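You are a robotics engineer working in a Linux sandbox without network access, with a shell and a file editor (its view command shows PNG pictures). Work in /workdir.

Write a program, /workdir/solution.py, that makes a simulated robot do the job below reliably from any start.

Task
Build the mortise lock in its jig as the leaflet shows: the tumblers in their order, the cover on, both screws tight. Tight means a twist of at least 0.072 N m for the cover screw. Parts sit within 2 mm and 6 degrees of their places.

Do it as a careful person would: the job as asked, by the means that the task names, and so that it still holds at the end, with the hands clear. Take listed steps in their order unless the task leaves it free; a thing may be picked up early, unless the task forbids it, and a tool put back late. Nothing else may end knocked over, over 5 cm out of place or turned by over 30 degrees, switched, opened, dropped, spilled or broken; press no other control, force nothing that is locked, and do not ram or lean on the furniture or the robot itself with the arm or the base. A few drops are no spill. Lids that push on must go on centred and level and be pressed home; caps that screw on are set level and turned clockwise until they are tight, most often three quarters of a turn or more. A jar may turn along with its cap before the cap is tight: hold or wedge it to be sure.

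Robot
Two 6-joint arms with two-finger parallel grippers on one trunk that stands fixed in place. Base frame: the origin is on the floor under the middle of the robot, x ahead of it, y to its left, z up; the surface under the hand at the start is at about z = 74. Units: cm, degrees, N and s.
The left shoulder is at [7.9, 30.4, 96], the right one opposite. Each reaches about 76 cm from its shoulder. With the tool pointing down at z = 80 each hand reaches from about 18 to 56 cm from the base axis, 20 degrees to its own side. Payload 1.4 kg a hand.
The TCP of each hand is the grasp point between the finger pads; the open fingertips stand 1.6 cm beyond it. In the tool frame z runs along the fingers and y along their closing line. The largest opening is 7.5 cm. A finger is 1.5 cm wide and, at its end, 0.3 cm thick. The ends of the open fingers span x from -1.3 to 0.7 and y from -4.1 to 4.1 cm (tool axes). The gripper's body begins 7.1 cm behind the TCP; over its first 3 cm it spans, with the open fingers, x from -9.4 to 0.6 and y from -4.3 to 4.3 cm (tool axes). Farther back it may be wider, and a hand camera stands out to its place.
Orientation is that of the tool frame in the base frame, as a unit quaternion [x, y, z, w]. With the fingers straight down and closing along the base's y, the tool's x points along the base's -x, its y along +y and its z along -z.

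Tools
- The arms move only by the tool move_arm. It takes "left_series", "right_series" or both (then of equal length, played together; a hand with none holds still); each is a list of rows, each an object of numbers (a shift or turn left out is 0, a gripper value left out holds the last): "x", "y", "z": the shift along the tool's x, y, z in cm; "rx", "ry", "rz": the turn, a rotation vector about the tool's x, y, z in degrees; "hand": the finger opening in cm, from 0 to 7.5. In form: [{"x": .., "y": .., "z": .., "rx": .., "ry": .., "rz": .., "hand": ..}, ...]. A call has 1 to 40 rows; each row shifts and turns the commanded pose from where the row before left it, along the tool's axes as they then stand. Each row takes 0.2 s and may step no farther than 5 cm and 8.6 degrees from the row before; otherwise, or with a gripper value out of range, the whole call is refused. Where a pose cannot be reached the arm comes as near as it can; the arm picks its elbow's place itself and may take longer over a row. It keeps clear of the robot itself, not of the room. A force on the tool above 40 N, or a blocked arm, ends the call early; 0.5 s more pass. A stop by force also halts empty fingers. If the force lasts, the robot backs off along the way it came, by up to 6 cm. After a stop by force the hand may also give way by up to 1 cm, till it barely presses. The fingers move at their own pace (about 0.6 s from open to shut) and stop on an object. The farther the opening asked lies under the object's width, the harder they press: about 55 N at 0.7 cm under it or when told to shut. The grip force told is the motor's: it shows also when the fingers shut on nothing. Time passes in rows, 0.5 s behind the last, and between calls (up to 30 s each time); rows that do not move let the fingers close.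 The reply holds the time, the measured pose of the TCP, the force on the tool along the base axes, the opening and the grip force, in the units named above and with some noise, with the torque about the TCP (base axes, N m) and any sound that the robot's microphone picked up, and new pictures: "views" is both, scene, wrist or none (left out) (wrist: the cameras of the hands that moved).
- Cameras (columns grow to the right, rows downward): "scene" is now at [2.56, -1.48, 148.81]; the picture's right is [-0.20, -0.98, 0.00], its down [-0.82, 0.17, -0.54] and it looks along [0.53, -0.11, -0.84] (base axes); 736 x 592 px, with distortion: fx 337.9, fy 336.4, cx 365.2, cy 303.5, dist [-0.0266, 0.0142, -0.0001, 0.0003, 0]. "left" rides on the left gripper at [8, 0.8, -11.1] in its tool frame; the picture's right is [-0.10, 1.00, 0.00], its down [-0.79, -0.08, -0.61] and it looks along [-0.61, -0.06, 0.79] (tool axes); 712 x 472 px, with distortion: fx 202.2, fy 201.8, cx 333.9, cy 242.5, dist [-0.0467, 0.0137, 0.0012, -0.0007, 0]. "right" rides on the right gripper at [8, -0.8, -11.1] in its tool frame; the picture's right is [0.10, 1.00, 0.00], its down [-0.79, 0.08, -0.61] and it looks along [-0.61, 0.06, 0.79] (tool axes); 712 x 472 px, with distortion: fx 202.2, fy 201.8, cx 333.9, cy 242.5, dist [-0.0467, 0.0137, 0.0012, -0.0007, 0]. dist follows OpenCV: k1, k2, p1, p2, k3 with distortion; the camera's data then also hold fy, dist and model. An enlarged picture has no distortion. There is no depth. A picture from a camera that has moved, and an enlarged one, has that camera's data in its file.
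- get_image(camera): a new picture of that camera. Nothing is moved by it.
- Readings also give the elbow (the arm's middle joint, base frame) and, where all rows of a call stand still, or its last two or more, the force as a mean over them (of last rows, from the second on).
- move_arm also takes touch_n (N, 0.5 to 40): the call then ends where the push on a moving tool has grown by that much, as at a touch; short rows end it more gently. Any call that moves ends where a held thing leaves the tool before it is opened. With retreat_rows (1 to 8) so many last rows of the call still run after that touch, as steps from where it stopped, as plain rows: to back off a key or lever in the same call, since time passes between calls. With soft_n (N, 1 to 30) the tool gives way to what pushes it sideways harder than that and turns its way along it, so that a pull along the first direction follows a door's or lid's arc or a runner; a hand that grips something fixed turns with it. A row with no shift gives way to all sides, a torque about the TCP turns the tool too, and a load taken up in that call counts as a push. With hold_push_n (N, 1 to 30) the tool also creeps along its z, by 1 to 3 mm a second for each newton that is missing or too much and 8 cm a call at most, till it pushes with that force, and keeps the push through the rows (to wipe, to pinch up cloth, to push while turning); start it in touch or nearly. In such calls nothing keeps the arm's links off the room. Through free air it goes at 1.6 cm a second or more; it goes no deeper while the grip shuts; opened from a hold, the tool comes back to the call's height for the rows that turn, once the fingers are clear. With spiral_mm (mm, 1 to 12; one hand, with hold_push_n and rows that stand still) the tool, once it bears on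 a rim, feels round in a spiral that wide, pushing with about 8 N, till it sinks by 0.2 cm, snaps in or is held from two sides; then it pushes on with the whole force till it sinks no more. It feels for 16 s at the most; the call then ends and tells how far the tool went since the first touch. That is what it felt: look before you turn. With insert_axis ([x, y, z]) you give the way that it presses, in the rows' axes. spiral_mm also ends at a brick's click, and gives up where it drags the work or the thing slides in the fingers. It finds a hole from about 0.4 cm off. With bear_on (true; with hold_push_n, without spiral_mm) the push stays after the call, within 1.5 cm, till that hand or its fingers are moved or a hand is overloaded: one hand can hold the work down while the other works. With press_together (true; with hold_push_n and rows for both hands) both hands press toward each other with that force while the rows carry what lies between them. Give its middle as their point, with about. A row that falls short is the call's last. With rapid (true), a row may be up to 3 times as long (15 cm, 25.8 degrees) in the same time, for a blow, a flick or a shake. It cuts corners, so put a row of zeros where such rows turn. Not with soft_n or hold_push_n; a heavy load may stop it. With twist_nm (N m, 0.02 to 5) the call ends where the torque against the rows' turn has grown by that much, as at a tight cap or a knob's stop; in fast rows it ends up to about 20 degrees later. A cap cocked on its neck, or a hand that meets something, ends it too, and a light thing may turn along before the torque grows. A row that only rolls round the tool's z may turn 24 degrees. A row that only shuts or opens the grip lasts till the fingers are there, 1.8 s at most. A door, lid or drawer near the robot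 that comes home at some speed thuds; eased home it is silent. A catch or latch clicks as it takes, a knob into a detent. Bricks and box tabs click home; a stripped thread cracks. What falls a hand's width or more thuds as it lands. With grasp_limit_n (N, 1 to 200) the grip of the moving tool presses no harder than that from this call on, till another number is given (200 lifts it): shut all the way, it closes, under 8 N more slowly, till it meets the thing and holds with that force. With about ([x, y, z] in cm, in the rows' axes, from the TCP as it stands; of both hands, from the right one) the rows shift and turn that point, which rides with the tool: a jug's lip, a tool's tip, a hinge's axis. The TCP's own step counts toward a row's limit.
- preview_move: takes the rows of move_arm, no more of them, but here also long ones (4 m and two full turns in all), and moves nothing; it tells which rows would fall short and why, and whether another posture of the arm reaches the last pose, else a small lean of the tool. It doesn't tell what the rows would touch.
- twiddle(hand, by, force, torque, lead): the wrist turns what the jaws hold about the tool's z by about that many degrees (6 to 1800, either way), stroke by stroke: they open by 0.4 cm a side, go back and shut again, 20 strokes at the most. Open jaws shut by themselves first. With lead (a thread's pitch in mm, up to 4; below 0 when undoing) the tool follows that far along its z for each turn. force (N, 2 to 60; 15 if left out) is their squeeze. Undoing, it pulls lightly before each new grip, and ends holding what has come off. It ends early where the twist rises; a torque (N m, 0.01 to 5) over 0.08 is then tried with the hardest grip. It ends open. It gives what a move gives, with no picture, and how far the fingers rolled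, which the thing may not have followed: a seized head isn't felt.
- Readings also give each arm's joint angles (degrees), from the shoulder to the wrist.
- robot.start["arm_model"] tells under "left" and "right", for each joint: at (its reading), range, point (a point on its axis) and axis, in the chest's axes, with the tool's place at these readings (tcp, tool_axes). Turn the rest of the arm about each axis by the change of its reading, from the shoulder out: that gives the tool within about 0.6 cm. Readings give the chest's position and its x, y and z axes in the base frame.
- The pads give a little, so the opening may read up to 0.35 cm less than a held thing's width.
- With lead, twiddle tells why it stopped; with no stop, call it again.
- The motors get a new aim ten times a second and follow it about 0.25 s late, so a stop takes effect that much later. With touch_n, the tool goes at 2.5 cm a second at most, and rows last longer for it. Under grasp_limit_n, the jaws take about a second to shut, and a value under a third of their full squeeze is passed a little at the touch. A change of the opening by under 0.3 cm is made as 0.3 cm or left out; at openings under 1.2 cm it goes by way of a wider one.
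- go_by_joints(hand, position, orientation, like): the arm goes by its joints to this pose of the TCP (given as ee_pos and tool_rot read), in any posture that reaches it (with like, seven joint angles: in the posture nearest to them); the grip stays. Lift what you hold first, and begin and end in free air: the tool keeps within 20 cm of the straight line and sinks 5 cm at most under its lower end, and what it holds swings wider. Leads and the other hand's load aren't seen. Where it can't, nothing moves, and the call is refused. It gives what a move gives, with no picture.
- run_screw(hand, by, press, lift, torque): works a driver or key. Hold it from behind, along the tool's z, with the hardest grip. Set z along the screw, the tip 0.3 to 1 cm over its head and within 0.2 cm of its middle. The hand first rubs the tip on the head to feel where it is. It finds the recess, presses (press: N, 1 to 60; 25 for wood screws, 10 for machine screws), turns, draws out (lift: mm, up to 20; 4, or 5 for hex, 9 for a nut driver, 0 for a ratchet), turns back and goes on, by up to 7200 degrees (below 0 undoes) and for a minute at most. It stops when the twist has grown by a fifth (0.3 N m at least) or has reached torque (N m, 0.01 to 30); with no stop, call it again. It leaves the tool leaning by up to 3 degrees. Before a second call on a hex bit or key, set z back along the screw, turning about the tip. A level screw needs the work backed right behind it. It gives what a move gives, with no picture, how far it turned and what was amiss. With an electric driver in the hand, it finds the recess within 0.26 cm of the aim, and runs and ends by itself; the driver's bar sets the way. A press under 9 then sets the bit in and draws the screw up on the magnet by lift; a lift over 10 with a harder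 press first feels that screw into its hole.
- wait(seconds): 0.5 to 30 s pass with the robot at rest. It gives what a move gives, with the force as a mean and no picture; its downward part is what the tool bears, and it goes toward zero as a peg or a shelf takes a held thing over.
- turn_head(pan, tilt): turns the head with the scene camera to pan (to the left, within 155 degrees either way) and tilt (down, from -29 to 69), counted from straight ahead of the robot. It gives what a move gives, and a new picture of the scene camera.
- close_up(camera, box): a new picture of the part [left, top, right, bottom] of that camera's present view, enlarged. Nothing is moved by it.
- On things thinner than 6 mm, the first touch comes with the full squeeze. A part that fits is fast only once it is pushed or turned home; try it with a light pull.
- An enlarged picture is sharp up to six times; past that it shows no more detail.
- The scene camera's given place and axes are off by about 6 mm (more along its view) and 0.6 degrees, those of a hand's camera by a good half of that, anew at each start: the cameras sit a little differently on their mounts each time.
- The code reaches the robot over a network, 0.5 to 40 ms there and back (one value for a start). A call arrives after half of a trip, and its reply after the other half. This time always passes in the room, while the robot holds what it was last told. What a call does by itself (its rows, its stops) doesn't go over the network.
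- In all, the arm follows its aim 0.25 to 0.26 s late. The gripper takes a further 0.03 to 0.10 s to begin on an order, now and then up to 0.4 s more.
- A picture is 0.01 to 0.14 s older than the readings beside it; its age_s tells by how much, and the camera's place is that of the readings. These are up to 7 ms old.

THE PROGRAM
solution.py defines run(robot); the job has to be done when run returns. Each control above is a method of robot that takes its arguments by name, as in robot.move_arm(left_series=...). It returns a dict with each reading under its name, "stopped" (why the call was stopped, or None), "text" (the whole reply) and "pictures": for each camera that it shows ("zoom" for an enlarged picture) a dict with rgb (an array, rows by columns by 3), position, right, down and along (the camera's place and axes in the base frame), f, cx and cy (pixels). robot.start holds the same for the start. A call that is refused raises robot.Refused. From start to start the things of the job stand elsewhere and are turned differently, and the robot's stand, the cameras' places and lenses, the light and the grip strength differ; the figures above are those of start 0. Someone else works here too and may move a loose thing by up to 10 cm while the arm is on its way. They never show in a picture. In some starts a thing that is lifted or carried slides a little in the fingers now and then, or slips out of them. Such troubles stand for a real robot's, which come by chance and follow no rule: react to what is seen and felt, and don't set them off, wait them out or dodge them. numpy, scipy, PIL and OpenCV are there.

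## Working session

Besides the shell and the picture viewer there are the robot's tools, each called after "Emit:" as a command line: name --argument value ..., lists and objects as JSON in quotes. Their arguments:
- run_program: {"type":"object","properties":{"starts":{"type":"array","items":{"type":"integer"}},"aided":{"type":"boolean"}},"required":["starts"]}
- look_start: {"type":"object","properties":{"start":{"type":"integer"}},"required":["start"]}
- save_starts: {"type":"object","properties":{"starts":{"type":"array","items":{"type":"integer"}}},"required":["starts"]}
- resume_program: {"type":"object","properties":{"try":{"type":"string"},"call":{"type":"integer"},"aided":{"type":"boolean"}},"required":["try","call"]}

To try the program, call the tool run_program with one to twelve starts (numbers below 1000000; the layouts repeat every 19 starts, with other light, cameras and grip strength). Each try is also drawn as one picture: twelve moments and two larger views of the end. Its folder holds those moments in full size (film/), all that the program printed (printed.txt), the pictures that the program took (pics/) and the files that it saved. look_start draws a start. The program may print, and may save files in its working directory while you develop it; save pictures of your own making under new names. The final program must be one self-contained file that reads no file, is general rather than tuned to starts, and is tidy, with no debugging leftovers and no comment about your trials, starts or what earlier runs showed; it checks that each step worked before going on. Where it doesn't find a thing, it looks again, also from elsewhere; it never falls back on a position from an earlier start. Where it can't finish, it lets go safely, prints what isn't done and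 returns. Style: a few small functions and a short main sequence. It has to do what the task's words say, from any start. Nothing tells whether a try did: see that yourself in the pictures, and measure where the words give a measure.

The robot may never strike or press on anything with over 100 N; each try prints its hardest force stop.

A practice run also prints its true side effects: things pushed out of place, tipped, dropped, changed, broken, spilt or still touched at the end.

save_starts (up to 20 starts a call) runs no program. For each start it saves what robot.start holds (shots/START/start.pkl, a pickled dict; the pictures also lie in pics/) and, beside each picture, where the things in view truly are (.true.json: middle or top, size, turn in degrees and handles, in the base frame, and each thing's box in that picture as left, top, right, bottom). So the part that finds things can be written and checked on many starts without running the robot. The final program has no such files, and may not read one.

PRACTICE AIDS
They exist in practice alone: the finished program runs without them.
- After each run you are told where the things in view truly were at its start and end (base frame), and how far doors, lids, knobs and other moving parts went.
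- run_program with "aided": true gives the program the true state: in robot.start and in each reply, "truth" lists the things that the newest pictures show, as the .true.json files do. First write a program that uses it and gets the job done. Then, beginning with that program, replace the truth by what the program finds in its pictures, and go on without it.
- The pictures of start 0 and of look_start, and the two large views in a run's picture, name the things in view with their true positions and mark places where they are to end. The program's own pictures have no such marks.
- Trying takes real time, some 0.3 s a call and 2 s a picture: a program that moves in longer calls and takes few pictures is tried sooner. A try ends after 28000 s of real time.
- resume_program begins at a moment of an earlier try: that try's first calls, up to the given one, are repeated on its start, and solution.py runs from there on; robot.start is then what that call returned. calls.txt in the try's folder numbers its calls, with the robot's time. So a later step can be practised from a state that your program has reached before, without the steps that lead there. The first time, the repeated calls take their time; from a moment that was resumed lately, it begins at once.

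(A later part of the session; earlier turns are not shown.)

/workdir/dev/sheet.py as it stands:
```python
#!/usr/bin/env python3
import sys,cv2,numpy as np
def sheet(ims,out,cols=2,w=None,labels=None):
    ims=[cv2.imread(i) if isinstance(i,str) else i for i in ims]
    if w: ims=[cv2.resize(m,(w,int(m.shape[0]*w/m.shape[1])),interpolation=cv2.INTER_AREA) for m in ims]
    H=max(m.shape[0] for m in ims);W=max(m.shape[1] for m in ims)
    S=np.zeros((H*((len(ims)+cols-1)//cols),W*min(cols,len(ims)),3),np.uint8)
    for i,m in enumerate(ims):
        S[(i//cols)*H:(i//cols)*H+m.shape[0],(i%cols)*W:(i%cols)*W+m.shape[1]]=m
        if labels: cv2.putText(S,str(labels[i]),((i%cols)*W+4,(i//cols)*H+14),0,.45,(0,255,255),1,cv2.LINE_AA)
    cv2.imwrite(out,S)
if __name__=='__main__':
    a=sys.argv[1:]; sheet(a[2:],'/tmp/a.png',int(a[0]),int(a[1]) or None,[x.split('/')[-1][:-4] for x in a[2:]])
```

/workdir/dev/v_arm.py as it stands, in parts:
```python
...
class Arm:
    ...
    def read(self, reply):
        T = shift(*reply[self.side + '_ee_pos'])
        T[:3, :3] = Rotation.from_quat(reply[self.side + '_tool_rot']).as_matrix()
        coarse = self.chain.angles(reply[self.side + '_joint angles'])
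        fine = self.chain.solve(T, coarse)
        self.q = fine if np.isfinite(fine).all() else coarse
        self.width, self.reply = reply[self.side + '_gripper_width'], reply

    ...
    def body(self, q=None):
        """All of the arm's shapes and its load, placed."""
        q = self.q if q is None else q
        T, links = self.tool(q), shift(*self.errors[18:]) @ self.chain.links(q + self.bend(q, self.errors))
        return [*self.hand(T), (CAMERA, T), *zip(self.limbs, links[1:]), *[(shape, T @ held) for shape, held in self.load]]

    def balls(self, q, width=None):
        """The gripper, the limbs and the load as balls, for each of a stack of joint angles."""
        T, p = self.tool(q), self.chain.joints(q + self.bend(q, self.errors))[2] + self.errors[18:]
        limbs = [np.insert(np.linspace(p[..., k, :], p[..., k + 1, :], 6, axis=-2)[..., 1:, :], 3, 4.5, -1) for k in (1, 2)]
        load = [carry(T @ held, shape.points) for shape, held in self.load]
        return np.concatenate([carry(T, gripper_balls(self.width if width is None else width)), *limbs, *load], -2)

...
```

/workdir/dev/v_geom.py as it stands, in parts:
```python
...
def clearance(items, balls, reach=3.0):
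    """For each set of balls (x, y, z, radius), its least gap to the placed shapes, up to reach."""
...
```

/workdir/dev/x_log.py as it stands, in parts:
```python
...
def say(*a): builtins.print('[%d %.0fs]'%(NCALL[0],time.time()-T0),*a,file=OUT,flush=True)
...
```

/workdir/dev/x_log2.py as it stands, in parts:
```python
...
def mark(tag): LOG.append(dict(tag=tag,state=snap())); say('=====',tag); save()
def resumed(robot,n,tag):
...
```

```bash
cd /workdir/dev; cat v_case.py v_parts.py v_chain.py v_scene.py
```

```text
# ---------------------------------------------------------------- the lock
# The lock's frame lies in the middle of the case's floor: x to the back wall, y to the latch end, z up.

def rounded(x0, x1, y0, y1, r):
    middles = (x1 - r, y1 - r), (x0 + r, y1 - r), (x0 + r, y0 + r), (x1 - r, y0 + r)
    return [(x + r * np.cos(a), y + r * np.sin(a))
            for k, (x, y) in enumerate(middles) for a in np.linspace(k, k + 1, 4) * np.pi / 2]


def pocket(x, y, a, b, wall):
    return box(x - a - wall, x + a + wall, y - b - wall, y + b + wall, 0, 0.4), box(x - a, x + a, y - b, y + b, 0, 0.4)


def pin(x, y, r, height):
    return lathe(x, y, (r, 0), (r, height - 0.7 * r), (0.62 * r, height), sides=16)


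SCREW_HOLES = (-3.8, 7.9), (3.8, -7.9)
CASE = Shape(
    box(-5.2, 4.9, -8.8, 8.8, -0.25, 0), box(4.65, 4.9, -8.8, 8.8, 0, 1.6),
    box(-4.9, 4.9, 8.55, 8.8, 0, 1.6), box(-4.9, 4.9, -8.8, -8.55, 0, 1.6),
    *[box(-4.9, -4.65, a, b, 0, 1.6) for a, b in ((-8.8, -6.35), (-2.85, 4.55), (7.05, 8.8))],
    *[box(-5.2, -4.9, a, b, -0.25, 1.83) for a, b in ((-11.8, -6.35), (-2.85, 4.55), (7.05, 11.8))],
    pocket(-2.7, 2.2, 1.45, 0.95, 0.2), pocket(-1.2, -7.4, 1.05, 0.55, 0.17),
    (disc(1, 1.6, 1.2, 0, 0.25), disc(1, 1.6, 0.86, 0, 0.25)),
    *[box(0.2, 1.15, y - 0.3, y + 0.3, 0, 0.7) for y in (5.1, 6.5)],
    *[box(2.2, 4.2, y - 0.15, y + 0.15, 0, 0.35) for y in (5.0, 6.6)],
    *[(disc(x, y, 0.55, 0, 1.62), disc(x, y, 0.23, 0.5, 1.62)) for x, y in SCREW_HOLES],
    pin(3.7, 7.8, 0.3, 2.25), pin(2.2, -4.6, 0.3, 2.25), pin(3.4, -1.2, 0.3, 1.6), pin(-2.4, -1, 0.3, 1.6),
    *[pin(x, y, 0.145, 0.75) for x, y in ((-2.95, -2.2), (-1.85, -2.2), (2.85, 0.8), (3.95, 0.8))])
JIG = Shape(
    plate(rounded(-6.2, 6.2, -13.2, 13.2, 0.5), -1.05, -0.27),
    *[disc(x, y, 0.38, -0.27, -0.07, 8) for x in (-2.5, 5) for y in (-11.8, 11.8)], box(4.97, 5.77, -9.67, 9.67, -0.27, 0.5),
    *[box(-4, 5.77, s * 8.88, s * 9.67, -0.27, 0.5) for s in (-1, 1)],
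    *[box(-6.02, -5.27, s * 8, s * 11.6, -0.27, 0.53) for s in (-1, 1)], colours='grey ' * 5 + 'blue')

TABLE, BOARD, FLOOR = 74.0, 74.5, 75.05  # heights of the mat, the blue boards and the case's floor


def sticker(x0, x1, y0, y1, z):
    return box(x0, x1, y0, y1, z, z + 0.002)


def tumbler(neck, colour):
    outline = [(x, s * y) for x, y in ((-4.4, 0.6), (-4, 1.1), (-2, 1.1), (0, 0.8), (0.4, 0.69), (0.69, 0.4), (0.8, 0))
               for s in (-1, 1)]
    z = 0.278, 0.28
    return Shape((plate(outline, *z), disc(0, 0, 0.335, *z, 16), box(-3.73, -2.98, -0.365, 0.365, *z),
                  box(-2.98, -2.5, neck - 0.15, neck + 0.15, *z), box(-2.5, -1.8, -0.6, 0.6, *z)), colours=colour)


SWITCH = Shape(box(-1, 1, -0.5, 0.5, 0, 1.3), box(-0.8, -0.4, -0.2, 0.2, 1.3, 1.43), colours='green red')
MOTOR = Shape(plate(rounded(-0.2, 1.4, -0.9, 0.9, 0.15), 0, 1.3), plate(rounded(-1.4, -0.2, -0.89, 0.89, 0.22), 0, 1.16),
              disc(0.8, 0, 0.3, 1.3, 1.42, 12), sticker(-1.15, -0.45, -0.6, 0.6, 1.16), colours='steel black gold white')
LATCH = Shape(np.array([(x, y, z) for y in (-1.2, 1.2) for x, z in ((0, 0), (0, 1.45), (-2.18, 1.45), (-3.3, 0.2), (-3.3, 0))]),
              box(0, 4.41, -0.345, 0.345, 0, 0.64), box(4.41, 4.8, -1, 1, 0, 1.35), colours='gold grey')
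SPRING = Shape(rod((0.6, -1.4), (0.6, 1.4)) + [0, 0, 0.6], colours='dark')
FOLLOWER = Shape(disc(0, 0, 1.135, 0.6, 1.85), disc(0, 0, 0.8, 0, 0.6),
                 (lathe(0, 0, (0.8, 1.85), (0.8, 2.11), (0.715, 2.2)), box(-0.5, 0.5, -0.5, 0.5, 2.19, 2.2)),
                 plate([(-0.48, 1), (0.48, 1), (0.215, 3.58), (-0.215, 3.58)], 1.13, 1.65), colours='gold')
CAM = Shape((disc(0, 0, 0.8, 0, 1.43), disc(0, 0, 0.335, 0, 1.43, 12)), box(-0.33, 0.33, -1.8, -0.7, 0, 0.61), colours='red')
ROCKER = Shape((disc(0, 0, 0.745, 0, 1.43), disc(0, 0, 0.335, 0, 1.43, 12)),
               plate([(-0.33, 0.65), (0.33, 0.65), (0.3, 2.71), (0, 3), (-0.3, 2.71)], 0, 0.5), colours='dark')
DEADBOLT = Shape(box(-3.4, 0, -1.7, 1.7, 0, 1.47), box(1.61, 2.11, -0.25, 0.25, 0.27, 1.45),
                 (box(0, 6.4, -1.5, 1.5, 0.268, 0.27), box(4.86, 5.88, -0.33, 0.33, 0.268, 0.27)))
COVER = Shape((plate(rounded(-4.88, 4.9, -8.8, 8.8, 0.33), 0.198, 0.2),
               *[disc(x, y, r, 0.198, 0.2, 12) for (x, y), r in zip([*SCREW_HOLES, (3.7, 7.8), (2.2, -4.6)], (0.3, 0.3, 0.34, 0.34))]),
              (disc(1, 1.6, 1.34, 0.2, 1.39), disc(1, 1.6, 0.835, 0.2, 1.39)), sticker(-3.42, -1.01, -6.02, -1, 0.2),
              colours='grey grey white')
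SCREW = Shape(lathe(0, 0, (0.17, 0), (0.24, 0.08), (0.24, 1.25), sides=12), lathe(0, 0, (0.46, 1.25), (0.46, 1.57), (0.3, 1.8), sides=12))
RACK_BLOCK = Shape(box(-3.5, 3.5, -13.7, 5.3, -7, 0), colours='gold')
LOCK = Shape(*JIG.clouds[:1], *CASE.clouds, *JIG.clouds[1:], colours=' '.join(JIG.colours[:1] + CASE.colours + JIG.colours[1:]))
STAND, TABLETOP = Shape(box(-20, 16, -41.5, 41.5, 86.5, 90.5)), Shape(box(0, 120, -120, 120, -70, 0))

# The driver's frame lies in its top, the rack's in the mouth of the driver's hole.
DRIVER = Shape(np.vstack([plate(rounded(-2.1, 2.1, -2.1, 2.1, 0.6), -10.3, -0.45), plate(rounded(-1.7, 1.7, -1.7, 1.7, 0.25), -10.75, 0)]),
               lathe(0, 0, (1.43, -10.75), (1.43, -12.6), (0.65, -13.4)), disc(0, 0, 0.33, -19, -13.4, 12),
               box(-3.05, 2.05, -0.38, 0.38, -12.18, -11.34), *[box(-1.3, 1.3, y, y + 0.002, -9.38, -2.97) for y in (-2.102, 2.1)],
               colours='red black grey red black')
RACK = Shape((box(-3.5, 3.5, -13.7, 5.3, -7, 0), disc(0, 0, 0.52, -6, 0, 12)),
             lathe(0, -8.2, (1, 2.3), (1.6, 10), (1.16, 12.5), sides=12), colours='gold')
LEAFLET, LEAFLET_FOOT = (Shape(apply(turn(y=31), box(0, 0.3, -21, 21, 0, height)) + [0, 0, 0.2]) for height in (30, 5))

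# The gripper, in the tool frame. A finger is given by cuts (z, x0, x1, y0, y1); its y counts from its pad.
FINGER_CUTS = np.array([(-5, -9.4, 0.45, 0.3, 2.4), (-3, -6, 0.44, 0.11, 1.54), (-1.14, -3.3, 0.44, 0.05, 0.76), (1.6, -0.72, 0.4, 0.01, 0.28)])
FINGERS = [Shape(*[np.vstack([box(*cut[1:], cut[0], cut[0])[::2] for cut in FINGER_CUTS[k:k + 2]]) * [1, s, 1] for k in range(3)])
           for s in (1, -1)]
PALM = Shape(box(-9.6, 0.5, -4.5, 4.5, -8.2, -5), disc(-4.4, 0, 3.2, -27, -8.2, 8))
CAMERA = Shape(np.vstack([box(7, 9.8, -2, 2, -13.1, -10.3), box(-2, -1, -1, 1, -13, -11)]))
PINCH = shift(-0.15, 0, 1.3)

# For keeping clear of things the gripper is a set of balls (x, y, z, radius, share of the opening).
BALLS = np.array([
    *[(x, s * y, z, 0, s / 2) for z in (1.6, 1.3, 1, 0.7, 0.3, -0.3, -1.14, -2, -3, -4, -5)
      for x0, x1, *ys in [[np.interp(z, FINGER_CUTS[:, 0], column) for column in FINGER_CUTS.T[1:]]]
      for x, y, s in product(np.linspace(x0, x1, 5), ys, (1, -1))],
    *[(x, y, -6.6, 1.9, 0) for x, y in product((-8.3, -5.8, -3.3, -0.8), (-3.3, 0, 3.3))],
    *[(-4.4, 0, z, 3.6, 0) for z in (-10, -14, -18, -22, -25)], (4, 0, -12, 1.2, 0), (8.4, -0.8, -11.7, 1.7, 0), (8.4, 0.8, -11.7, 1.7, 0)])


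# ---------------------------------------------------------------- kinematics

DOWN = turn(y=180)


def tool_pose(point, yaw, tilt):
    """The tool with a level closing line, its camera behind it as it heads along yaw, its tip tilted forward."""
    return shift(*point) @ turn(z=yaw) @ turn(y=-tilt) @ DOWN


class Chain:
    """An arm's six joints. Every method takes stacks of joint angles or poses as well."""

    def __init__(self, model, chest):
        limits, points, axes = (np.delete(np.array(model[key], float), 2, 0) for key in ('range', 'point', 'axis'))
        self.sense = np.where([1, 0, 0, 0, 1, 1], np.sign(axes[0, 2]), 1)
        self.at = self.angles(model['at'])
        self.low, self.high = np.r_[-110, limits[1:, 0] + [5, 28, 5, 5, 5]], np.r_[110, limits[1:, 1] - 5]
        self.points, self.axes = points + chest, axes * (self.sense / np.linalg.norm(axes, axis=1))[:, None]
        self.tool = shift(*(np.array(model['tcp']) + chest))
        self.tool[:3, :3] = Rotation.from_matrix(np.array(model['tool_axes']).T).as_matrix()
        self.twists = np.zeros((6, 4, 4))
        self.twists[:, :3, :3] = np.cross(np.eye(3), self.axes[:, None])
        self.twists[:, :3, 3] = np.cross(self.points, self.axes)

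    def angles(self, reading):
        """Joint readings, counted the same way round on both arms."""
        middle = np.array([0, 0, 0, 0, 90, 0])
        return middle + self.sense * (np.delete(reading, 2) - middle)

    def links(self, q):
        a = np.radians(q - self.at)[..., None, None]
        M = np.eye(4) + np.sin(a) * self.twists + (1 - np.cos(a)) * (self.twists @ self.twists)
        for i in range(1, 6):
            M[..., i, :, :] = M[..., i - 1, :, :] @ M[..., i, :, :]
        return M

    def pose(self, q):
        return self.links(q)[..., 5, :, :] @ self.tool

    def joints(self, q):
        """The tool's pose, and each joint's axis and a point on it."""
        M = self.links(q)
        axes, points = ((M[..., :3, :3] @ v[..., None])[..., 0] for v in (self.axes, self.points))
        return M[..., 5, :, :] @ self.tool, axes, points + M[..., :3, 3]

    def torques(self, q):
        """Roughly what the arm's own weight puts on each joint, in N m."""
        T, axes, p = self.joints(q)
        hand = (T @ [-3.5, 0, -11, 1])[..., None, :3]
        middles = np.concatenate([p[..., :1, :], (p[..., 1:4, :] + p[..., 2:5, :]) / 2, p[..., 5:, :], hand], -2)
        masses = np.triu(np.tile([0, 1.4, 1.0, 0.45, 0.4, 0.75], (6, 1)))
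        levers = masses @ middles - masses.sum(1)[:, None] * p
        return (axes * np.cross(levers, [0, 0, -0.0981])).sum(-1)

    def solve(self, T, q=None):
        """Joint angles (near q, if given) that give the pose; NaN where it is out of reach."""
        if q is None:
            away = (T @ [-4.4, 0, -16.6, 1])[..., :2] - self.points[0, :2]
            heading = np.degrees(np.arctan2(away[..., 1], away[..., 0]))
            roll = wrap(heading - np.degrees(np.arctan2(-T[..., 0, 1], T[..., 1, 1])))
            q = np.stack(np.broadcast_arrays(heading, 35.0, 95.0, 40.0, 90.0, roll), -1)
        weight = np.array([1, 1, 1, 0.35, 0.35, 0.35])
        for _ in range(24):
            U, axes, points = self.joints(q)
            miss = np.concatenate([(T - U)[..., :3, 3], rotvec(T @ inv(U))], -1) * weight
            if np.abs(miss).max() < 0.001:
                break
            J = np.concatenate([np.radians(np.cross(axes, U[..., None, :3, 3] - points)), axes], -1) * weight
            step = np.linalg.solve(J @ J.swapaxes(-1, -2) + 1e-4 * np.eye(6), J @ miss[..., None])[..., 0]
            q = np.clip(q + step / np.maximum(1, np.abs(step).max(-1, keepdims=True) / 25), self.low, self.high)
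        return np.where(np.abs(miss).max(-1, keepdims=True) < 0.01, q, np.nan)


# ---------------------------------------------------------------- finding things

BENCH = 14, 92, -80, 66  # the stretch of x and y that the head searches


def overhead(views, x0, x1, y0, y1, scale=14):
    """Views from one spot, redrawn as one picture that looks straight down on a stretch of the table."""
    eye = views[0].pose[:3, 3]
    size = int((y1 - y0) * scale), int((x1 - x0) * scale)
    rgb, f, centre = np.zeros((*size[::-1], 3), np.uint8), scale * (eye[2] - TABLE), scale * np.array([y1 - eye[1], x1 - eye[0]])
    pose = shift(*eye) @ turn(z=90) @ DOWN
    for view in views:
        H = lens_matrix(view.f, view.centre) @ (inv(view.pose) @ pose)[:3, :3] @ inv(lens_matrix(f, centre))
        layer = cv2.warpPerspective(cv2.cvtColor(view.rgb, cv2.COLOR_RGB2RGBA), H, size, flags=cv2.INTER_LINEAR | cv2.WARP_INVERSE_MAP)
        inside, layer = layer[..., 3] == 255, layer[..., :3]
        shared = inside & rgb.any(2)
        rgb[inside] = (layer[inside] * (rgb[shared].sum() + 1.0) / (layer[shared].sum() + 1.0)).clip(0, 255)
    return View(dict(rgb=rgb, f=f, cx=centre[0], cy=centre[1]), pose)


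def lens_matrix(f, centre):
    return np.array([[f, 0, centre[0]], [0, f, centre[1]], [0, 0, 1]])


def survey(robot):
    """The whole bench as the head sees it, put together from eight enlarged pictures."""
    lens = robot.turn_head(pan=-7, tilt=60)['pictures']['scene']
    size = np.array(lens['rgb'].shape[1::-1])
    tile = (size / 3.85).astype(int)
    top = int(lens['cy'] - 0.38 * lens['f'])
    pictures = [robot.close_up(camera='scene', box=[x, y, x + int(tile[0]), y + int(tile[1])])['pictures']['zoom']
                for y in (top, top + int(tile[1]) - 8) for x in map(int, np.linspace(0, size[0] - tile[0], 4)[[1, 2, 0, 3]])]
    return overhead([View(p) for p in pictures], *BENCH)


def paint(view, shape, T, origin=(0, 0), size=None):
    """A patch of the view in which each piece of a placed shape bears its number from 1, its holes 255."""
    labels = np.zeros(tuple(view.size if size is None else size)[::-1], np.uint8)
    for k, clouds in enumerate(shape.clouds):
        for hole, cloud in enumerate(clouds):
            outline = cv2.convexHull(np.round((view.pixels(apply(T, cloud)) - origin) * 8).clip(-1e6, 1e6).astype(np.int32))
            cv2.fillConvexPoly(labels, outline, 255 if hole else k + 1, shift=3)
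    return labels


def stencil(view, shape, T, shrink):
    """Where each of a placed shape's colours should show, and the ground around it, as weights over a patch."""
    pixels, rim = view.pixels(apply(T, shape.corners)), int(0.3 * view.scale(T[:3, 3])) + 1
    origin = (pixels.min(0).clip(-view.size) - rim) // shrink * shrink
    size = ((pixels.max(0).clip(0, 2 * view.size) + rim - origin) // shrink + 1).clip(1).astype(int)
    labels = paint(view, shape, T, origin, size * shrink)
    areas = {name: np.isin(labels, [k + 1 for k, c in enumerate(shape.colours) if c == name]) for name in set(shape.colours)}
    total = sum(np.sqrt(area.sum()) for area in areas.values())
    weights = {name: area / (np.sqrt(area.sum()) * total + 1e-6) for name, area in areas.items()}
    ring = (cv2.dilate(labels, np.ones((2 * rim + 1,) * 2)) > 0) & (labels == 0)
    weights['ground'] = 0.7 * ring / (ring.sum() + 1)
    return origin // shrink, {name: shrunk(w, shrink) * shrink ** 2 for name, w in weights.items()}


def shrunk(image, shrink):
    return cv2.resize(image.astype(np.float32), None, fx=1 / shrink, fy=1 / shrink, interpolation=cv2.INTER_AREA)


def colour_match(view, masks, shape, T, reach=0.0, shrink=1):
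    """The best level shift, within reach cm, of a placed shape over the (shrunk) masks of a view, and its score."""
    origin, weights = stencil(view, shape, T, shrink)
    r, total = int(reach * view.scale(T[:3, 3]) / shrink), -0.7
    for name, w in weights.items():
        patch = cv2.warpAffine(masks[name], np.c_[np.eye(2), r - origin], np.add(w.shape[::-1], 2 * r), flags=cv2.INTER_NEAREST)
        total = total + cv2.matchTemplate(patch, w, cv2.TM_CCORR)
    _, score, _, at = cv2.minMaxLoc(total)
    middle = apply(T, shape.middle)
    return score, shift(*view.on_level(view.pixels(middle) + (np.array(at) - r) * shrink, middle[2]) - middle) @ T


def turned(attitude=np.eye(4), most=180):
    return [turn(z=yaw) @ attitude for yaw in range(-most, most, 12)]


def lying(shape, attitude, x, y, level):
    """The pose of a shape that rests on a level in that attitude, with its middle at x, y."""
    points = apply(attitude, np.vstack([shape.corners, shape.middle]))
    return shift(x - points[-1, 0], y - points[-1, 1], level - points[:-1, 2].min()) @ attitude


def scan(top, masks, shape, attitudes, level, count=6):
    """The likeliest poses of a shape in an overhead view, by its colours alone."""
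    shrink = int(np.clip(shape.radius / 1.2, 2, 7))
    masks = {name: shrunk(masks[name], shrink) for name in {*shape.colours, 'ground'}}
    clues = cv2.blur(masks[shape.colours[0]], (4, 4)) > 0.6
    spots = top.on_level(np.argwhere(clues)[:, ::-1] * shrink, level + shape.middle[2])[:, :2]
    cell = (top.pose[2, 3] - TABLE) / 3
    cells, found = np.round(spots / cell), []
    for key in np.unique(cells, axis=0):
        low, high = (f(spots[(cells == key).all(1)], 0) for f in (np.min, np.max))
        reach = (high - low).max() / 2 + shape.radius * 0.7
        found += [colour_match(top, masks, shape, lying(shape, attitude, *(low + high) / 2, level), reach, shrink)
                  for attitude in attitudes]
    best = []
    for _, T in sorted(found, key=lambda f: -f[0]):
        if len(best) < count and not any(alike(shape, T, U, 1.5, 30) for U in best):
            best.append(T)
    return [max((colour_match(top, masks, shape, around(shape, T, turn(z=a)), 0.2 + shape.radius / 5, shrink) for a in range(-6, 7, 3)),
                key=lambda f: f[0]) for T in best]


def around(shape, T, rotation):
    """A placed shape's pose after a turn about its middle."""
    middle = apply(T, shape.middle)
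    return shift(*middle) @ rotation @ shift(*-middle) @ T


def alike(shape, T, U, distance, angle):
    return norm(apply(T, shape.middle) - apply(U, shape.middle)) < distance and norm(rotvec(inv(T) @ U)) < angle


def on_table(top):
    """The colour masks of an overhead view, without what lies beyond the mat."""
    mat = cv2.morphologyEx(top.colours['mat'].astype(np.uint8), cv2.MORPH_OPEN, np.ones((9, 9)))
    outline = cv2.convexHull(max(cv2.findContours(mat, cv2.RETR_EXTERNAL, cv2.CHAIN_APPROX_SIMPLE)[0], key=cv2.contourArea))
    inside = cv2.erode(cv2.fillConvexPoly(np.zeros_like(mat), outline, 1), np.ones((9, 9))) > 0
    return {name: mask & inside for name, mask in top.colours.items()}


def without(top, masks, shape, T, rim=2):
    """The masks less what a placed shape accounts for."""
    covered = cv2.dilate(paint(top, shape, T), np.ones((2 * rim + 1,) * 2)) > 0
    return {name: mask | covered if name == 'ground' else mask & ~covered for name, mask in masks.items()}


def detect(top, masks, shape, attitudes, level, slack):
    """Poses of a shape in an overhead view, best first, each with a score up to 2 from its colours and edges."""
    found = []
    for score, T in scan(top, masks, shape, attitudes, level):
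        if score > 0.1:
            M, quality, _ = fit([top], [(shape, T)], shift(*apply(T, shape.middle)), slack, 2 + shape.radius / 2)
            found.append((score + quality, M @ T, score, quality))
    return sorted(found, key=lambda f: -f[0])


def white_rests(top, masks):
    """The white rails, rings and blocks that parts are stored on, as placed shapes."""
    white = cv2.morphologyEx(masks['white'].astype(np.uint8), cv2.MORPH_OPEN, np.ones((3, 3)))
    outlines = [cv2.boxPoints(cv2.minAreaRect(c)) for c in cv2.findContours(white, cv2.RETR_EXTERNAL, cv2.CHAIN_APPROX_SIMPLE)[0]
                if cv2.contourArea(c) > 150]
    return [(Shape(plate(top.on_level(o, BOARD + 0.7)[:, :2], BOARD, BOARD + 1.1)), np.eye(4)) for o in outlines]
```

```bash
cd /workdir/dev; cat x_log.py x_log2.py x18.py x23.py lg; cat alld.py; cat show.py
```

```text
import sys,pickle,time,builtins,traceback
np.set_printoptions(suppress=True,linewidth=200,precision=2)
LOG=[]; CELL=[None]; T0=time.time()
def keep(v,tag,**k):
    LOG.append(dict(tag=tag,f=v.f,centre=v.centre,pose=v.pose,**k)); v.tag=tag
    cv2.imwrite('p_%s.jpg'%tag,v.rgb[...,::-1],[cv2.IMWRITE_JPEG_QUALITY,97])
    return v
def snap():
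    c=CELL[0]
    return dict(lock=c.lock,leaflet=c.leaflet,rack=c.rack,rests=[s.corners for s,_ in c.rests],parts=[(p.pose,p.done) for p in c.parts],
        arms=[dict(q=a.q,command=a.command,width=a.width,errors=a.errors,eye=a.eye,fixes=list(a.fixes),load=[([p.shape for p in c.parts].index(s),h) for s,h in a.load]) for a in c.arms],calls=NCALL[0])
def restore(c,s,move=True):
    c.lock,c.leaflet,c.rack=s['lock'],s['leaflet'],s['rack']; c.rests=[(Shape(x),np.eye(4)) for x in s['rests']]
    for p,(T,d) in zip(c.parts,s['parts']): p.pose,p.done=T,d
    for a,d in zip(c.arms,s['arms']):
        a.q,a.command,a.width,a.errors,a.eye,a.fixes=d['q'],d['command'],d['width'],d['errors'],d['eye'],d['fixes']; a.load=[(c.parts[i].shape,h) for i,h in d['load']]
NCALL=[0]
class Counting:
    def __init__(s,r): s.r=r; s.start=r.start; s.Refused=r.Refused
    def __getattr__(s,n):
        f=getattr(s.r,n)
        def g(*a,**k):
            NCALL[0]+=1; out=f(*a,**k)
            if out.get('stopped'): say('  STOPPED',n,out['stopped'])
            return out
        return g
def trace(): return ' < '.join('%s:%d'%(f.name,f.lineno) for f in traceback.extract_tb(sys.exc_info()[2])[::-1] if f.name!='g')+' '+repr(sys.exc_info()[1])
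def save():
    pickle.dump(LOG,open('log.pkl','wb'))
OUT=open('log.txt','w')
def say(*a): builtins.print('[%d %.0fs]'%(NCALL[0],time.time()-T0),*a,file=OUT,flush=True)
_look=Arm.look
def look(self,point,radius):
    return keep(_look(self,point,radius),'%04d%s'%(NCALL[0],self.side[0]),state=snap(),point=point,radius=radius)
Arm.look=look
_survey=survey
def survey(robot): return keep(_survey(robot),'%04dtop'%NCALL[0],state=snap())
_init=Cell.__init__
def init(self,robot):
    _init(self,Counting(robot)); CELL[0]=self
    pickle.dump(dict(robot.start,pictures={k:dict(p,rgb=np.zeros(p['rgb'].shape[:2]+(0,))) for k,p in robot.start['pictures'].items()}),open('start.pkl','wb'))
Cell.__init__=init
_vol=view_of_lock
def view_of_lock(cell,arm,point,radius,*a,**k):
    before=arm.tool()@arm.eye; v,q=_vol(cell,arm,point,radius,*a,**k)
    say('lock',v.tag,'q %.2f'%q,as_six(shift(*-np.array(point))@v.pose@inv(before)@shift(*point))); LOG[-1]['anchored']=v.pose
    return v,q
_ff=find_fingers
def find_fingers(arm):
    e=arm.eye; _ff(arm); say('eye',as_six(arm.eye@inv(e)))


def traced(name,show):
    f=globals()[name]
    def g(*a,**k):
        t=time.time(); out=f(*a,**k)
        try: say(name,*show(out,*a,**k))
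        except Exception as e: say(name,'??',repr(e))
        return out
    globals()[name]=g
def tilt_of(T): return np.degrees(np.arccos(np.clip(abs(T[2,2]),0,1)))
def gdesc(T):
    h=np.degrees(np.arctan2(-T[0,1],T[1,1])); return 'h%.0f t%.0f'%(h,np.degrees(np.arcsin(T[0,2]*np.cos(np.radians(h))+T[1,2]*np.sin(np.radians(h)))))
traced('choose_grasp',lambda o,c,p,g:[p.name,None] if o is None else [p.name,o[0].side,'w',o[2],'pick',gdesc(p.pose@o[1]),'place',gdesc(o[3]@o[1])])
def fitted(v,s,T):
    for e in LOG[-4:]:
        if e['tag'] in [x.tag for x in v]: e['fitted']=[([p.shape for p in CELL[0].parts].index(s),T)]
    return ','.join(x.tag for x in v)
traced('refine',lambda o,v,s,T,*a,**k:[fitted(v,s,o[0]),'q %.2f'%o[1],as_six(shift(*-apply(T,s.middle))@o[0]@inv(T)@shift(*apply(T,s.middle)))])
traced('spot',lambda o,c,a,p,r:[p.name,o,p.middle,'yaw %.0f tilt %.0f'%(yaw_of(p.pose),tilt_of(p.pose))])
traced('misplaced',lambda o,p,T,s:[as_six(shift(*-apply(s,p.shape.middle))@T@inv(s)@shift(*apply(s,p.shape.middle)))])
traced('press_in',lambda o,a,p,s,w,k:[w,round(k,2),(a.tool()-tool_for(a,s))[:3,3],a.reply[a.side+'_ft_force']])
traced('post_observer',lambda o,c,a,q,m:[gdesc(c.other(a).tool()),((c.other(a).tool()@c.other(a).eye)[:3,3]-m.mean(0)).round(),'own',((a.tool(q)@a.eye)[:3,3]-m.mean(0)).round()])
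_settle=Arm.settle
def settle(self,T,*a,**k):
    seq=[]; f=self.follow
    def g(path,*b,**kk):
        r=f(path,*b,**kk); seq.append(('w' if len(path)==3 and path[0][1]==path[2][1] else '')+','.join('%.0f'%x for x in ((self.tool()-T)@PINCH)[:3,3]*100)); return r
    self.follow=g
    try: _settle(self,T,*a,**k)
    finally: del self.follow
    say('  settle',' '.join(seq))
Arm.settle=settle
_grip=Arm.grip
def grip(self,w,*a,**k):
    _grip(self,w,*a,**k); say('  grip',round(w,2),self.width,self.reply[self.side+'_gripper_force'])
Arm.grip=grip
def mark(tag): LOG.append(dict(tag=tag,state=snap())); say('=====',tag); save()
def resumed(robot,n,tag):
    import glob
    cell=Cell.__new__(Cell); d=glob.glob('/workdir/runs/%03d_*'%n)[0]
    class R: start=pickle.load(open(d+'/start.pkl','rb'))
    _init(cell,R); CELL[0]=cell; cell.robot=Counting(robot); pickle.dump(R.start,open('start.pkl','wb'))
    L={e['tag']:e for e in pickle.load(open(d+'/log.pkl','rb'))}; restore(cell,L[tag]['state']); NCALL[0]=L[tag]['state']['calls']
    for a in cell.arms: a.robot=cell.robot
    e=[e for t,e in L.items() if t.endswith('top')][-1]
    cell.top=keep(View(dict(rgb=cv2.imread(d+'/p_%s.jpg'%e['tag'])[...,::-1],f=e['f'],cx=e['centre'][0],cy=e['centre'][1]),e['pose']),e['tag'],state=snap())
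    return cell


def run(robot):
    cell=Cell(robot)
    try:
        take_stock(cell); say('lock',cell.lock[:3,3],[p.name for p in cell.parts if p.pose is None])
        for arm in cell.arms:
            calibrate(cell,arm); say(arm.errors)
            q,undo=map(np.array,zip(*arm.fixes)); say(np.abs(as_six(undo@arm.tool(q))).max(0))
        for part in cell.parts[:7]:
            mark(part.name)
            plan=approach(cell,part,[cell.lock@part.seat@S for S in part.same])
            if plan is None: continue
            arm,G,width,seat=plan
            grasp(cell,arm,part,G,width); put_in(cell,arm,part,seat)
    except Exception: say(traceback.format_exc())
    mark('end')


def run(robot):
    cell=resumed(robot,21,'switch')
    try:
        for part in cell.parts[:12]:
            mark(part.name)
            while not part.done: fetch_and_fit(cell,part)
    except Exception: say(trace())
    mark('end')
#!/bin/bash
# lg run[_startN] [grep -v pattern]
cat /workdir/runs/$1*/log.txt | grep -v "${2:- lock 0\|refine}" | sed 's/^\[\([0-9]*\) [0-9]*s\]/\1/; s/\[ /[/g; s/ 0\./ ./g; s/-0\./-./g; s/\[0\./[./g' | tr -s ' ' | cut -c1-220
from tools import *
for n in 'v_geom v_case v_parts v_chain v_arm v_scene v_kit v_cell v_hand v_job'.split():
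    if os.path.exists('/workdir/dev/'+n+'.py'): exec(compile(open('/workdir/dev/'+n+'.py').read(),n,'exec'))
import tools; tools.View=View
def restore(c,s):
    c.lock,c.leaflet,c.rack=s['lock'],s['leaflet'],s['rack']; c.rests=[(Shape(x),np.eye(4)) for x in s['rests']]
    for p,(T,d) in zip(c.parts,s['parts']): p.pose,p.done=T,d
    for a,d in zip(c.arms,s['arms']):
        a.q,a.command,a.width,a.errors,a.eye,a.fixes=d['q'],d['command'],d['width'],d['errors'],d['eye'],d['fixes']; a.load=[(c.parts[i].shape,h) for i,h in d['load']]
def scene(e):
    """cell, arm, view for a log entry"""
    class R: start=pickle.load(open('/workdir/shots/0/start.pkl','rb'))
    if os.path.exists(e['dir']+'/start.pkl'): R.start=pickle.load(open(e['dir']+'/start.pkl','rb'))
    c=Cell(R); restore(c,e['state'])
    if 'f' not in e: return c,None,None
    v=View(dict(rgb=cv2.imread(e['dir']+'/p_%s.jpg'%e['tag'])[...,::-1],f=e['f'],cx=e['centre'][0],cy=e['centre'][1]),e['pose'])
    a=c.arms[e['tag'][-1]=='r']; a.look=lambda *x: v
    return c,a,v
#!/usr/bin/env python3
"""show.py run[:start] cols tags... : pictures with the state's overlay (r: raw)"""
from alld import *
n,_,s=sys.argv[1].partition(':'); L=logof(int(n),s or None); cols=int(sys.argv[2]); ims=[]; tags=list(L)
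for t in sys.argv[3:]:
    raw=t.startswith('r'); t=t.lstrip('r'); t=[k for k in tags if k.startswith('%04d'%int(t))][0]
    c,a,v=scene(L[t]); v.pose=L[t].get('anchored',v.pose)
    items=L[t].get('fitted'); items=[(c.parts[i].shape,T) for i,T in items] if items else [(s,T) for s,T in c.blockers() if s in [p.shape for p in c.parts]]
    im=v.rgb[...,::-1].copy() if raw else overlay(v,items+([(LOCK,c.lock)] if 'anchored' in L[t] and os.environ.get('LOCK') else []),sp=4)
    im=cv2.resize(im,(712,472),interpolation=cv2.INTER_AREA); cv2.putText(im,t,(5,20),0,.7,(0,255,255),2); ims.append(im)
while len(ims)%cols: ims.append(ims[0]*0)
im=np.vstack([np.hstack(ims[k:k+cols]) for k in range(0,len(ims),cols)]); f=min(1,float(os.environ.get('W',1500))/im.shape[1])
cv2.imwrite('/tmp/a.png',cv2.resize(im,None,fx=f,fy=f,interpolation=cv2.INTER_AREA))
```

View /workdir/start0/pics/000_scene.png

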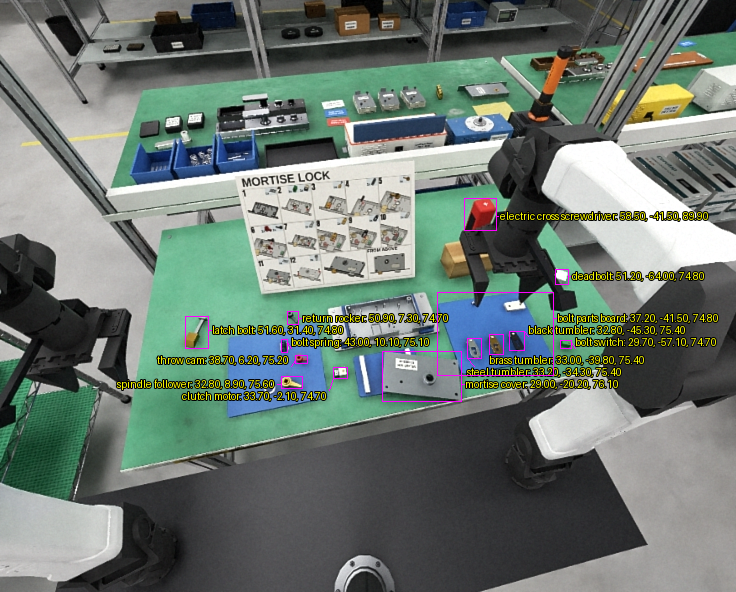

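```bash
cd /workdir/dev; ls /workdir/runs | tail; ls /workdir/runs/024*/ | head -20; ./lg 024 | tail -50; cat tools.py mk.py
```

```text
015_start32
016_start26
017_start26
018_start19
019_start19
020_start19
021_start19
022_start19
023_start19
024_start19
calls.txt
film
film.png
log.pkl
log.txt
p_0011top.jpg
p_0048r.jpg
p_0059r.jpg
p_0062r.jpg
p_0063l.jpg
p_0069r.jpg
p_0070l.jpg
p_0072r.jpg
p_0073l.jpg
p_0075r.jpg
p_0076l.jpg
p_0084r.jpg
p_0085l.jpg
p_0090r.jpg
p_0091l.jpg
315 misplaced [-.03 -.01 .05 .24 .05 -.11]
315 ===== rocker
315 choose_grasp rocker right w 1.49 pick h92 t42 place h-30 t42
319 spot rocker True [51.25 7.68 74.86] yaw 122 tilt 1
319 choose_grasp rocker right w 1.49 pick h92 t42 place h-30 t42
321 settle -3,-2,-15
325 settle -21,-5,-24 2,19,-8 w-10,13,1 w-9,2,-2
326 grip 0 1.37 27.3
330 post_observer h-69 t59 [5. 25. 5.] own [-12. 7. 6.]
338 settle 16,-13,15 w14,-10,0 w4,-10,-17 -23,2,-17 -12,6,-7 w-4,8,-4
346 settle w16,-19,11 w9,-3,7 w12,12,5 w-0,22,-3 w-2,8,1 w-8,-5,-1
349 press_in [. .] .2 [-.05 -.13 -.09] [-3.1, 1.2, 10.9]
351 misplaced [.02 -.05 .07 .05 .66 .27]
353 grip 1.97 1.97 .0
356 misplaced [-.03 -.04 .07 .15 -.46 1.26]
356 ===== deadbolt
356 choose_grasp deadbolt right w 3.4 pick h-40 t19 place h-90 t18
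358 spot deadbolt True [52.03 -64.13 74.86] yaw 51 tilt 1
358 choose_grasp deadbolt right w 3.4 pick h-39 t19 place h-90 t18
361 settle w-7,15,-9 w-2,8,-22
364 settle 18,-2,-11 w15,5,-4 w10,2,-3
365 grip 0 3.36 27.1
369 post_observer h-71 t46 [6. 23. 11.] own [-4. 12. 11.]
377 settle -15,-17,188 -15,-17,189 -12,-15,185 -12,-15,185 -13,-15,185 -13,-15,185
380 press_in [. .] 2.07 [-.09 -.15 4.32] [2.1, 1.6, -2.7]
382 misplaced [-.11 -.21 4.3 -.53 .39 -.79]
383 press_in [11.55 19.46] 0 [.87 .1 5.82] [.2, .5, -1.2]
385 misplaced [.8 .23 6.04 -.02 -2.54 -.89]
392 settle 98,15,358 97,15,358 96,14,357 96,14,357 96,14,356 95,13,356
395 press_in [. .] 3.76 [.95 .15 6. ] [-.1, .3, -.5]
397 misplaced [.98 .11 6.13 -.06 -2.32 -.48]
398 press_in [-101.56 -11.69] 0 [.82 .08 5.96] [-.2, -.5, -.8]
400 misplaced [.89 .04 6.06 -.4 -1.78 -.36]
407 settle 108,23,375 109,18,359 98,16,351 97,21,351 97,20,351 97,20,351
410 press_in [. .] 3.72 [.87 .18 5.96] [.0, .8, -.6]
412 misplaced [.93 .16 6.08 .14 -2.2 -.22]
413 press_in [-95.95 -17.08] 0 [.98 .45 6.27] [.4, .8, -.6]
415 misplaced [1.05 .43 6.44 .32 -2.42 -.1 ]
422 settle 111,42,379 107,41,368 107,41,367 107,41,367 107,40,366 106,40,366
425 press_in [. .] 3.86 [1.01 .44 6.1 ] [-.6, -.1, -.6]
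427 misplaced [1.05 .45 6.21 .24 -2.12 .35]
428 press_in [-107.94 -44.27] 0 [1.02 .52 6.3 ] [.3, -.9, -.6]
430 misplaced [1.05 .58 6.41 .4 -2.41 .51]
437 settle 93,45,369 94,47,370 94,46,370 94,46,369 94,46,369 94,46,369
440 press_in [. .] 3.92 [.91 .47 6.16] [-.4, .4, -1.2]
442 misplaced [.95 .49 6.27 .27 -1.94 .25]
443 press_in [-98. -48.76] 0 [.94 .53 6.21] [-1.1, .1, -1.3]
445 misplaced [.97 .52 6.28 .29 -1.99 .12]
446 put_in:1319 < fetch_and_fit:1340 < run:1448 Setback('the deadbolt does not go in')
446 ===== end
import pickle,json,glob,os,sys,time
from v_geom import *
from sheet import sheet
np.set_printoptions(suppress=True,linewidth=200,precision=3)
def rd(n): return glob.glob('/workdir/runs/%03d_*'%n)[0]
def load(n):
    d=rd(n); out={}
    for e in pickle.load(open(d+'/log.pkl','rb')):
        p=dict(e['pic']); p['rgb']=cv2.imread(d+'/p_%s.png'%e['tag'])[...,::-1]; v=View(p); v.e=e; out[e['tag']]=v
    return out
def loadpic(f):
    p=json.load(open(f+'.json')); p['rgb']=cv2.imread(f+'.png')[...,::-1]; return View(p)
def rectify(v,T,z,x0,x1,y0,y1,s,grid=1):
    xs=np.arange(x1,x0,-1/s);ys=np.arange(y1,y0,-1/s)
    P=np.stack(np.broadcast_arrays(xs[:,None],ys[None],z),-1)
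    im=cv2.remap(v.rgb,v.pixels(apply(T,P)).astype(np.float32),None,cv2.INTER_CUBIC)[...,::-1].copy()
    o=im.copy()
    for x in np.arange(np.ceil(x0/grid)*grid,x1,grid):
        r=int(round((x1-x)*s));cv2.line(o,(0,r),(im.shape[1],r),(0,255,255),1);cv2.putText(im,'%g'%round(x,2),(0,r-2),0,.4,(0,0,255),1)
    for y in np.arange(np.ceil(y0/grid)*grid,y1,grid):
        c=int(round((y1-y)*s));cv2.line(o,(c,0),(c,im.shape[0]),(0,255,255),1);cv2.putText(im,'%g'%round(y,2),(c+2,10),0,.4,(0,0,255),1)
    return cv2.addWeighted(im,.75,o,.25,0)
def overlay(v,items,up=1,crop=None,sp=3):
    im=v.rgb[...,::-1].copy()
    if up!=1: im=cv2.resize(im,None,fx=up,fy=up,interpolation=cv2.INTER_CUBIC)
    allp=[]
    for k,(S,T) in enumerate(items):
        eye=apply(inv(T),v.pose[:3,3]); P,_=S.edges(eye,sp/up/v.scale(apply(T,S.middle))); px=v.pixels(apply(T,P)); px=px[v.holds(px,0)]; allp.append(px)
        q=np.round((px+.5)*up-.5).astype(int); im[q[:,1],q[:,0]]=[(0,0,255),(0,255,255),(255,0,255),(0,255,0)][k%4]
    if crop is not None and len(allp[0]):
        a=(np.maximum(allp[0].min(0)-crop,0)*up).astype(int);b=((allp[0].max(0)+crop)*up).astype(int); im=im[a[1]:b[1],a[0]:b[0]]
    return im

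def match_edges(view, pixels, normals, spread):
    """Offset of the likeliest picture edge from each model edge point, and a weight for it."""
    reach = int(2.5 * spread + 2)
    step = view.steps(pixels, normals, reach)
    left, mid, right = step[:, :-2], step[:, 1:-1], step[:, 2:]
    peak = (mid >= left) & (mid > right)
    offset = np.arange(1 - reach, reach) + (0.5 * (right - left) / np.maximum(2 * mid - left - right, 1e-6)).clip(-1, 1)
    score = peak * mid ** 2 / (mid ** 2 + 25) * mid ** 0.25 / 2 * np.exp(-0.5 * (offset / spread) ** 2)
    best = score.argmax(1)
    rows = np.arange(len(best))
    return offset[rows, best], score[rows, best]


def load2(n,start=None):
    d=glob.glob('/workdir/runs/%03d_start%s'%(n,'*' if start is None else start))[0]; out={}
    for e in pickle.load(open(d+'/log.pkl','rb')):
        v=View(dict(rgb=cv2.imread(d+'/p_%s.png'%e['tag'])[...,::-1],f=e['f'],cx=e['centre'][0],cy=e['centre'][1]),e['pose']); v.e=e; out[e['tag']]=v
    return out

def tops():
    out={}
    for d in sorted(glob.glob('/workdir/runs/01[4-5]_start*')):
        n,s=os.path.basename(d).split('_start'); out[int(s)]=lambda n=int(n),s=s: load2(n,s)['top']
    return out
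def truth(s):
    out={}
    for f in glob.glob('/workdir/shots/%d/**/*.true.json'%(s%19),recursive=True):
        for t in json.load(open(f))['things']:
            k=t['name']
            if k in out and np.linalg.norm(np.subtract(out[k]['centre'],t['centre']))>1: k+='2'
            out[k]=t
    return out

def logof(n,start=None):
    d=glob.glob('/workdir/runs/%03d_start%s'%(n,'*' if start is None else start))[0]; out={}
    for e in pickle.load(open(d+'/log.pkl','rb')):
        e['dir']=d; out[e['tag']]=e
    return out
#!/usr/bin/env python3
import sys
open('/workdir/solution.py','w').write(''.join(open('/workdir/dev/%s.py'%n).read() for n in sys.argv[1:]))
compile(open('/workdir/solution.py').read(),'s','exec')
```

```bash
cd /workdir/dev; cat > x25.py <<'EOF'


def run(robot):
    cell=resumed(robot,24,'0371r')
    r=cell.arms[1]; l=cell.arms[0]
    rows=[dict(z=0.5)]*8
    out=robot.preview_move(right_series=rows); say(out['text'])
    out=robot.move_arm(right_series=rows); say(out['text']); say(out.keys())
    r.read(out); l.read(out)
    say(clearance(l.body(),r.balls(r.q),20.),clearance(r.body(),l.balls(l.q),20.))
    mark('end')
EOF
ls /workdir/runs/024*/ | grep p_037; sed -n '368,378p' /workdir/runs/024*/calls.txt | cut -c1-150; ./m x_log x_log2 x25
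```

```text
p_0370r.jpg
p_0371l.jpg
p_0378r.jpg
p_0379l.jpg
368 581.5 s move_arm
369 583.9 s move_arm
370 583.9 s close_up
371 584.1 s close_up
372 585.0 s move_arm
373 585.7 s move_arm
374 586.4 s move_arm
375 587.2 s move_arm
376 587.9 s move_arm
377 588.6 s move_arm
378 588.6 s close_up
```

```bash
cd /workdir/dev; sed -i "s/'0371r'/'0378r'/" x25.py; ./m x_log x_log2 x25
```

```text
(no output)
```

Emit:
resume_program --try "024_start19" --call 378

```text
start 19: the program ran to its end; ended at 589 s after 2 calls; force stops 0; side effects: mortise bolt is still touched; picture: runs/025_start19/film.png
truly, at the start (base frame, cm): latch bolt middle [51.6, 31.4, 74.8], turned -113.0 degrees; bolt spring middle [43.0, 10.1, 75.1], turned -90.0 degrees; spindle follower middle [32.8, 8.9, 75.6], turned 60.0 degrees; return rocker middle [50.9, 7.3, 74.7], turned 31.0 degrees; throw cam middle [38.7, 6.2, 75.2], turned -104.0 degrees; clutch motor middle [33.7, -2.1, 74.7], turned 178.0 degrees; deadbolt middle [51.2, -63.9, 74.8], turned -40.0 degrees; brass tumbler middle [33.0, -39.8, 75.4], turned -92.0 degrees; black tumbler middle [32.8, -45.3, 75.4], turned -92.0 degrees; steel tumbler middle [33.2, -34.3, 75.4], turned -92.0 degrees; bolt switch middle [29.7, -57.1, 74.7], turned -27.0 degrees; mortise cover middle [29.0, -20.2, 76.1], turned 73.0 degrees; cover screw middle [26.8, -37.0, 74.6], turned -178.0 degrees; cover screw middle [45.1, -39.6, 74.8], turned -82.0 degrees; cover plate rest middle [31.9, -13.0, 74.7], turned -92.0 degrees; bolt parts board middle [37.2, -41.4, 74.8], turned -92.0 degrees
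truly, at the end (base frame, cm): latch bolt middle [43.1, -9.2, 75.8], turned -90.0 degrees; bolt spring middle [48.7, -9.1, 75.7], turned -90.0 degrees; spindle follower middle [46.5, -12.2, 75.9], turned -90.0 degrees; return rocker middle [48.9, -15.1, 75.8], turned -89.0 degrees; throw cam middle [43.1, -16.5, 75.8], turned -90.0 degrees; clutch motor middle [42.8, -12.8, 75.7], turned -90.0 degrees; deadbolt middle [43.9, -19.8, 80.0], turned -91.0 degrees; brass tumbler middle [33.0, -39.8, 75.4], turned -92.0 degrees; steel tumbler middle [33.2, -34.3, 75.4], turned -92.0 degrees; bolt switch middle [44.3, -22.4, 75.7], turned -91.0 degrees; mortise cover middle [29.0, -20.2, 76.1], turned 73.0 degrees; cover screw middle [26.8, -37.0, 74.6], turned -178.0 degrees; cover screw middle [45.1, -39.6, 74.8], turned -82.0 degrees; mortise case middle [45.4, -15.0, 76.0], turned -90.0 degrees; cover plate rest middle [31.9, -13.0, 74.7], turned -92.0 degrees; mortise lock leaflet middle [68.3, -6.7, 87.3], turned -94.0 degrees
truly, parts that move: way bar (green end pushed in: it drives in; red: o slides from -5 (shut) to 5 (open) mm: 5 at the start, 5 to 5 on the way, 5 at the end; electric cross screwdriver shaft turns from 0 (shut) to 360 (open) degrees: 0 at the start, 0 to 0 on the way, 0 at the end
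```

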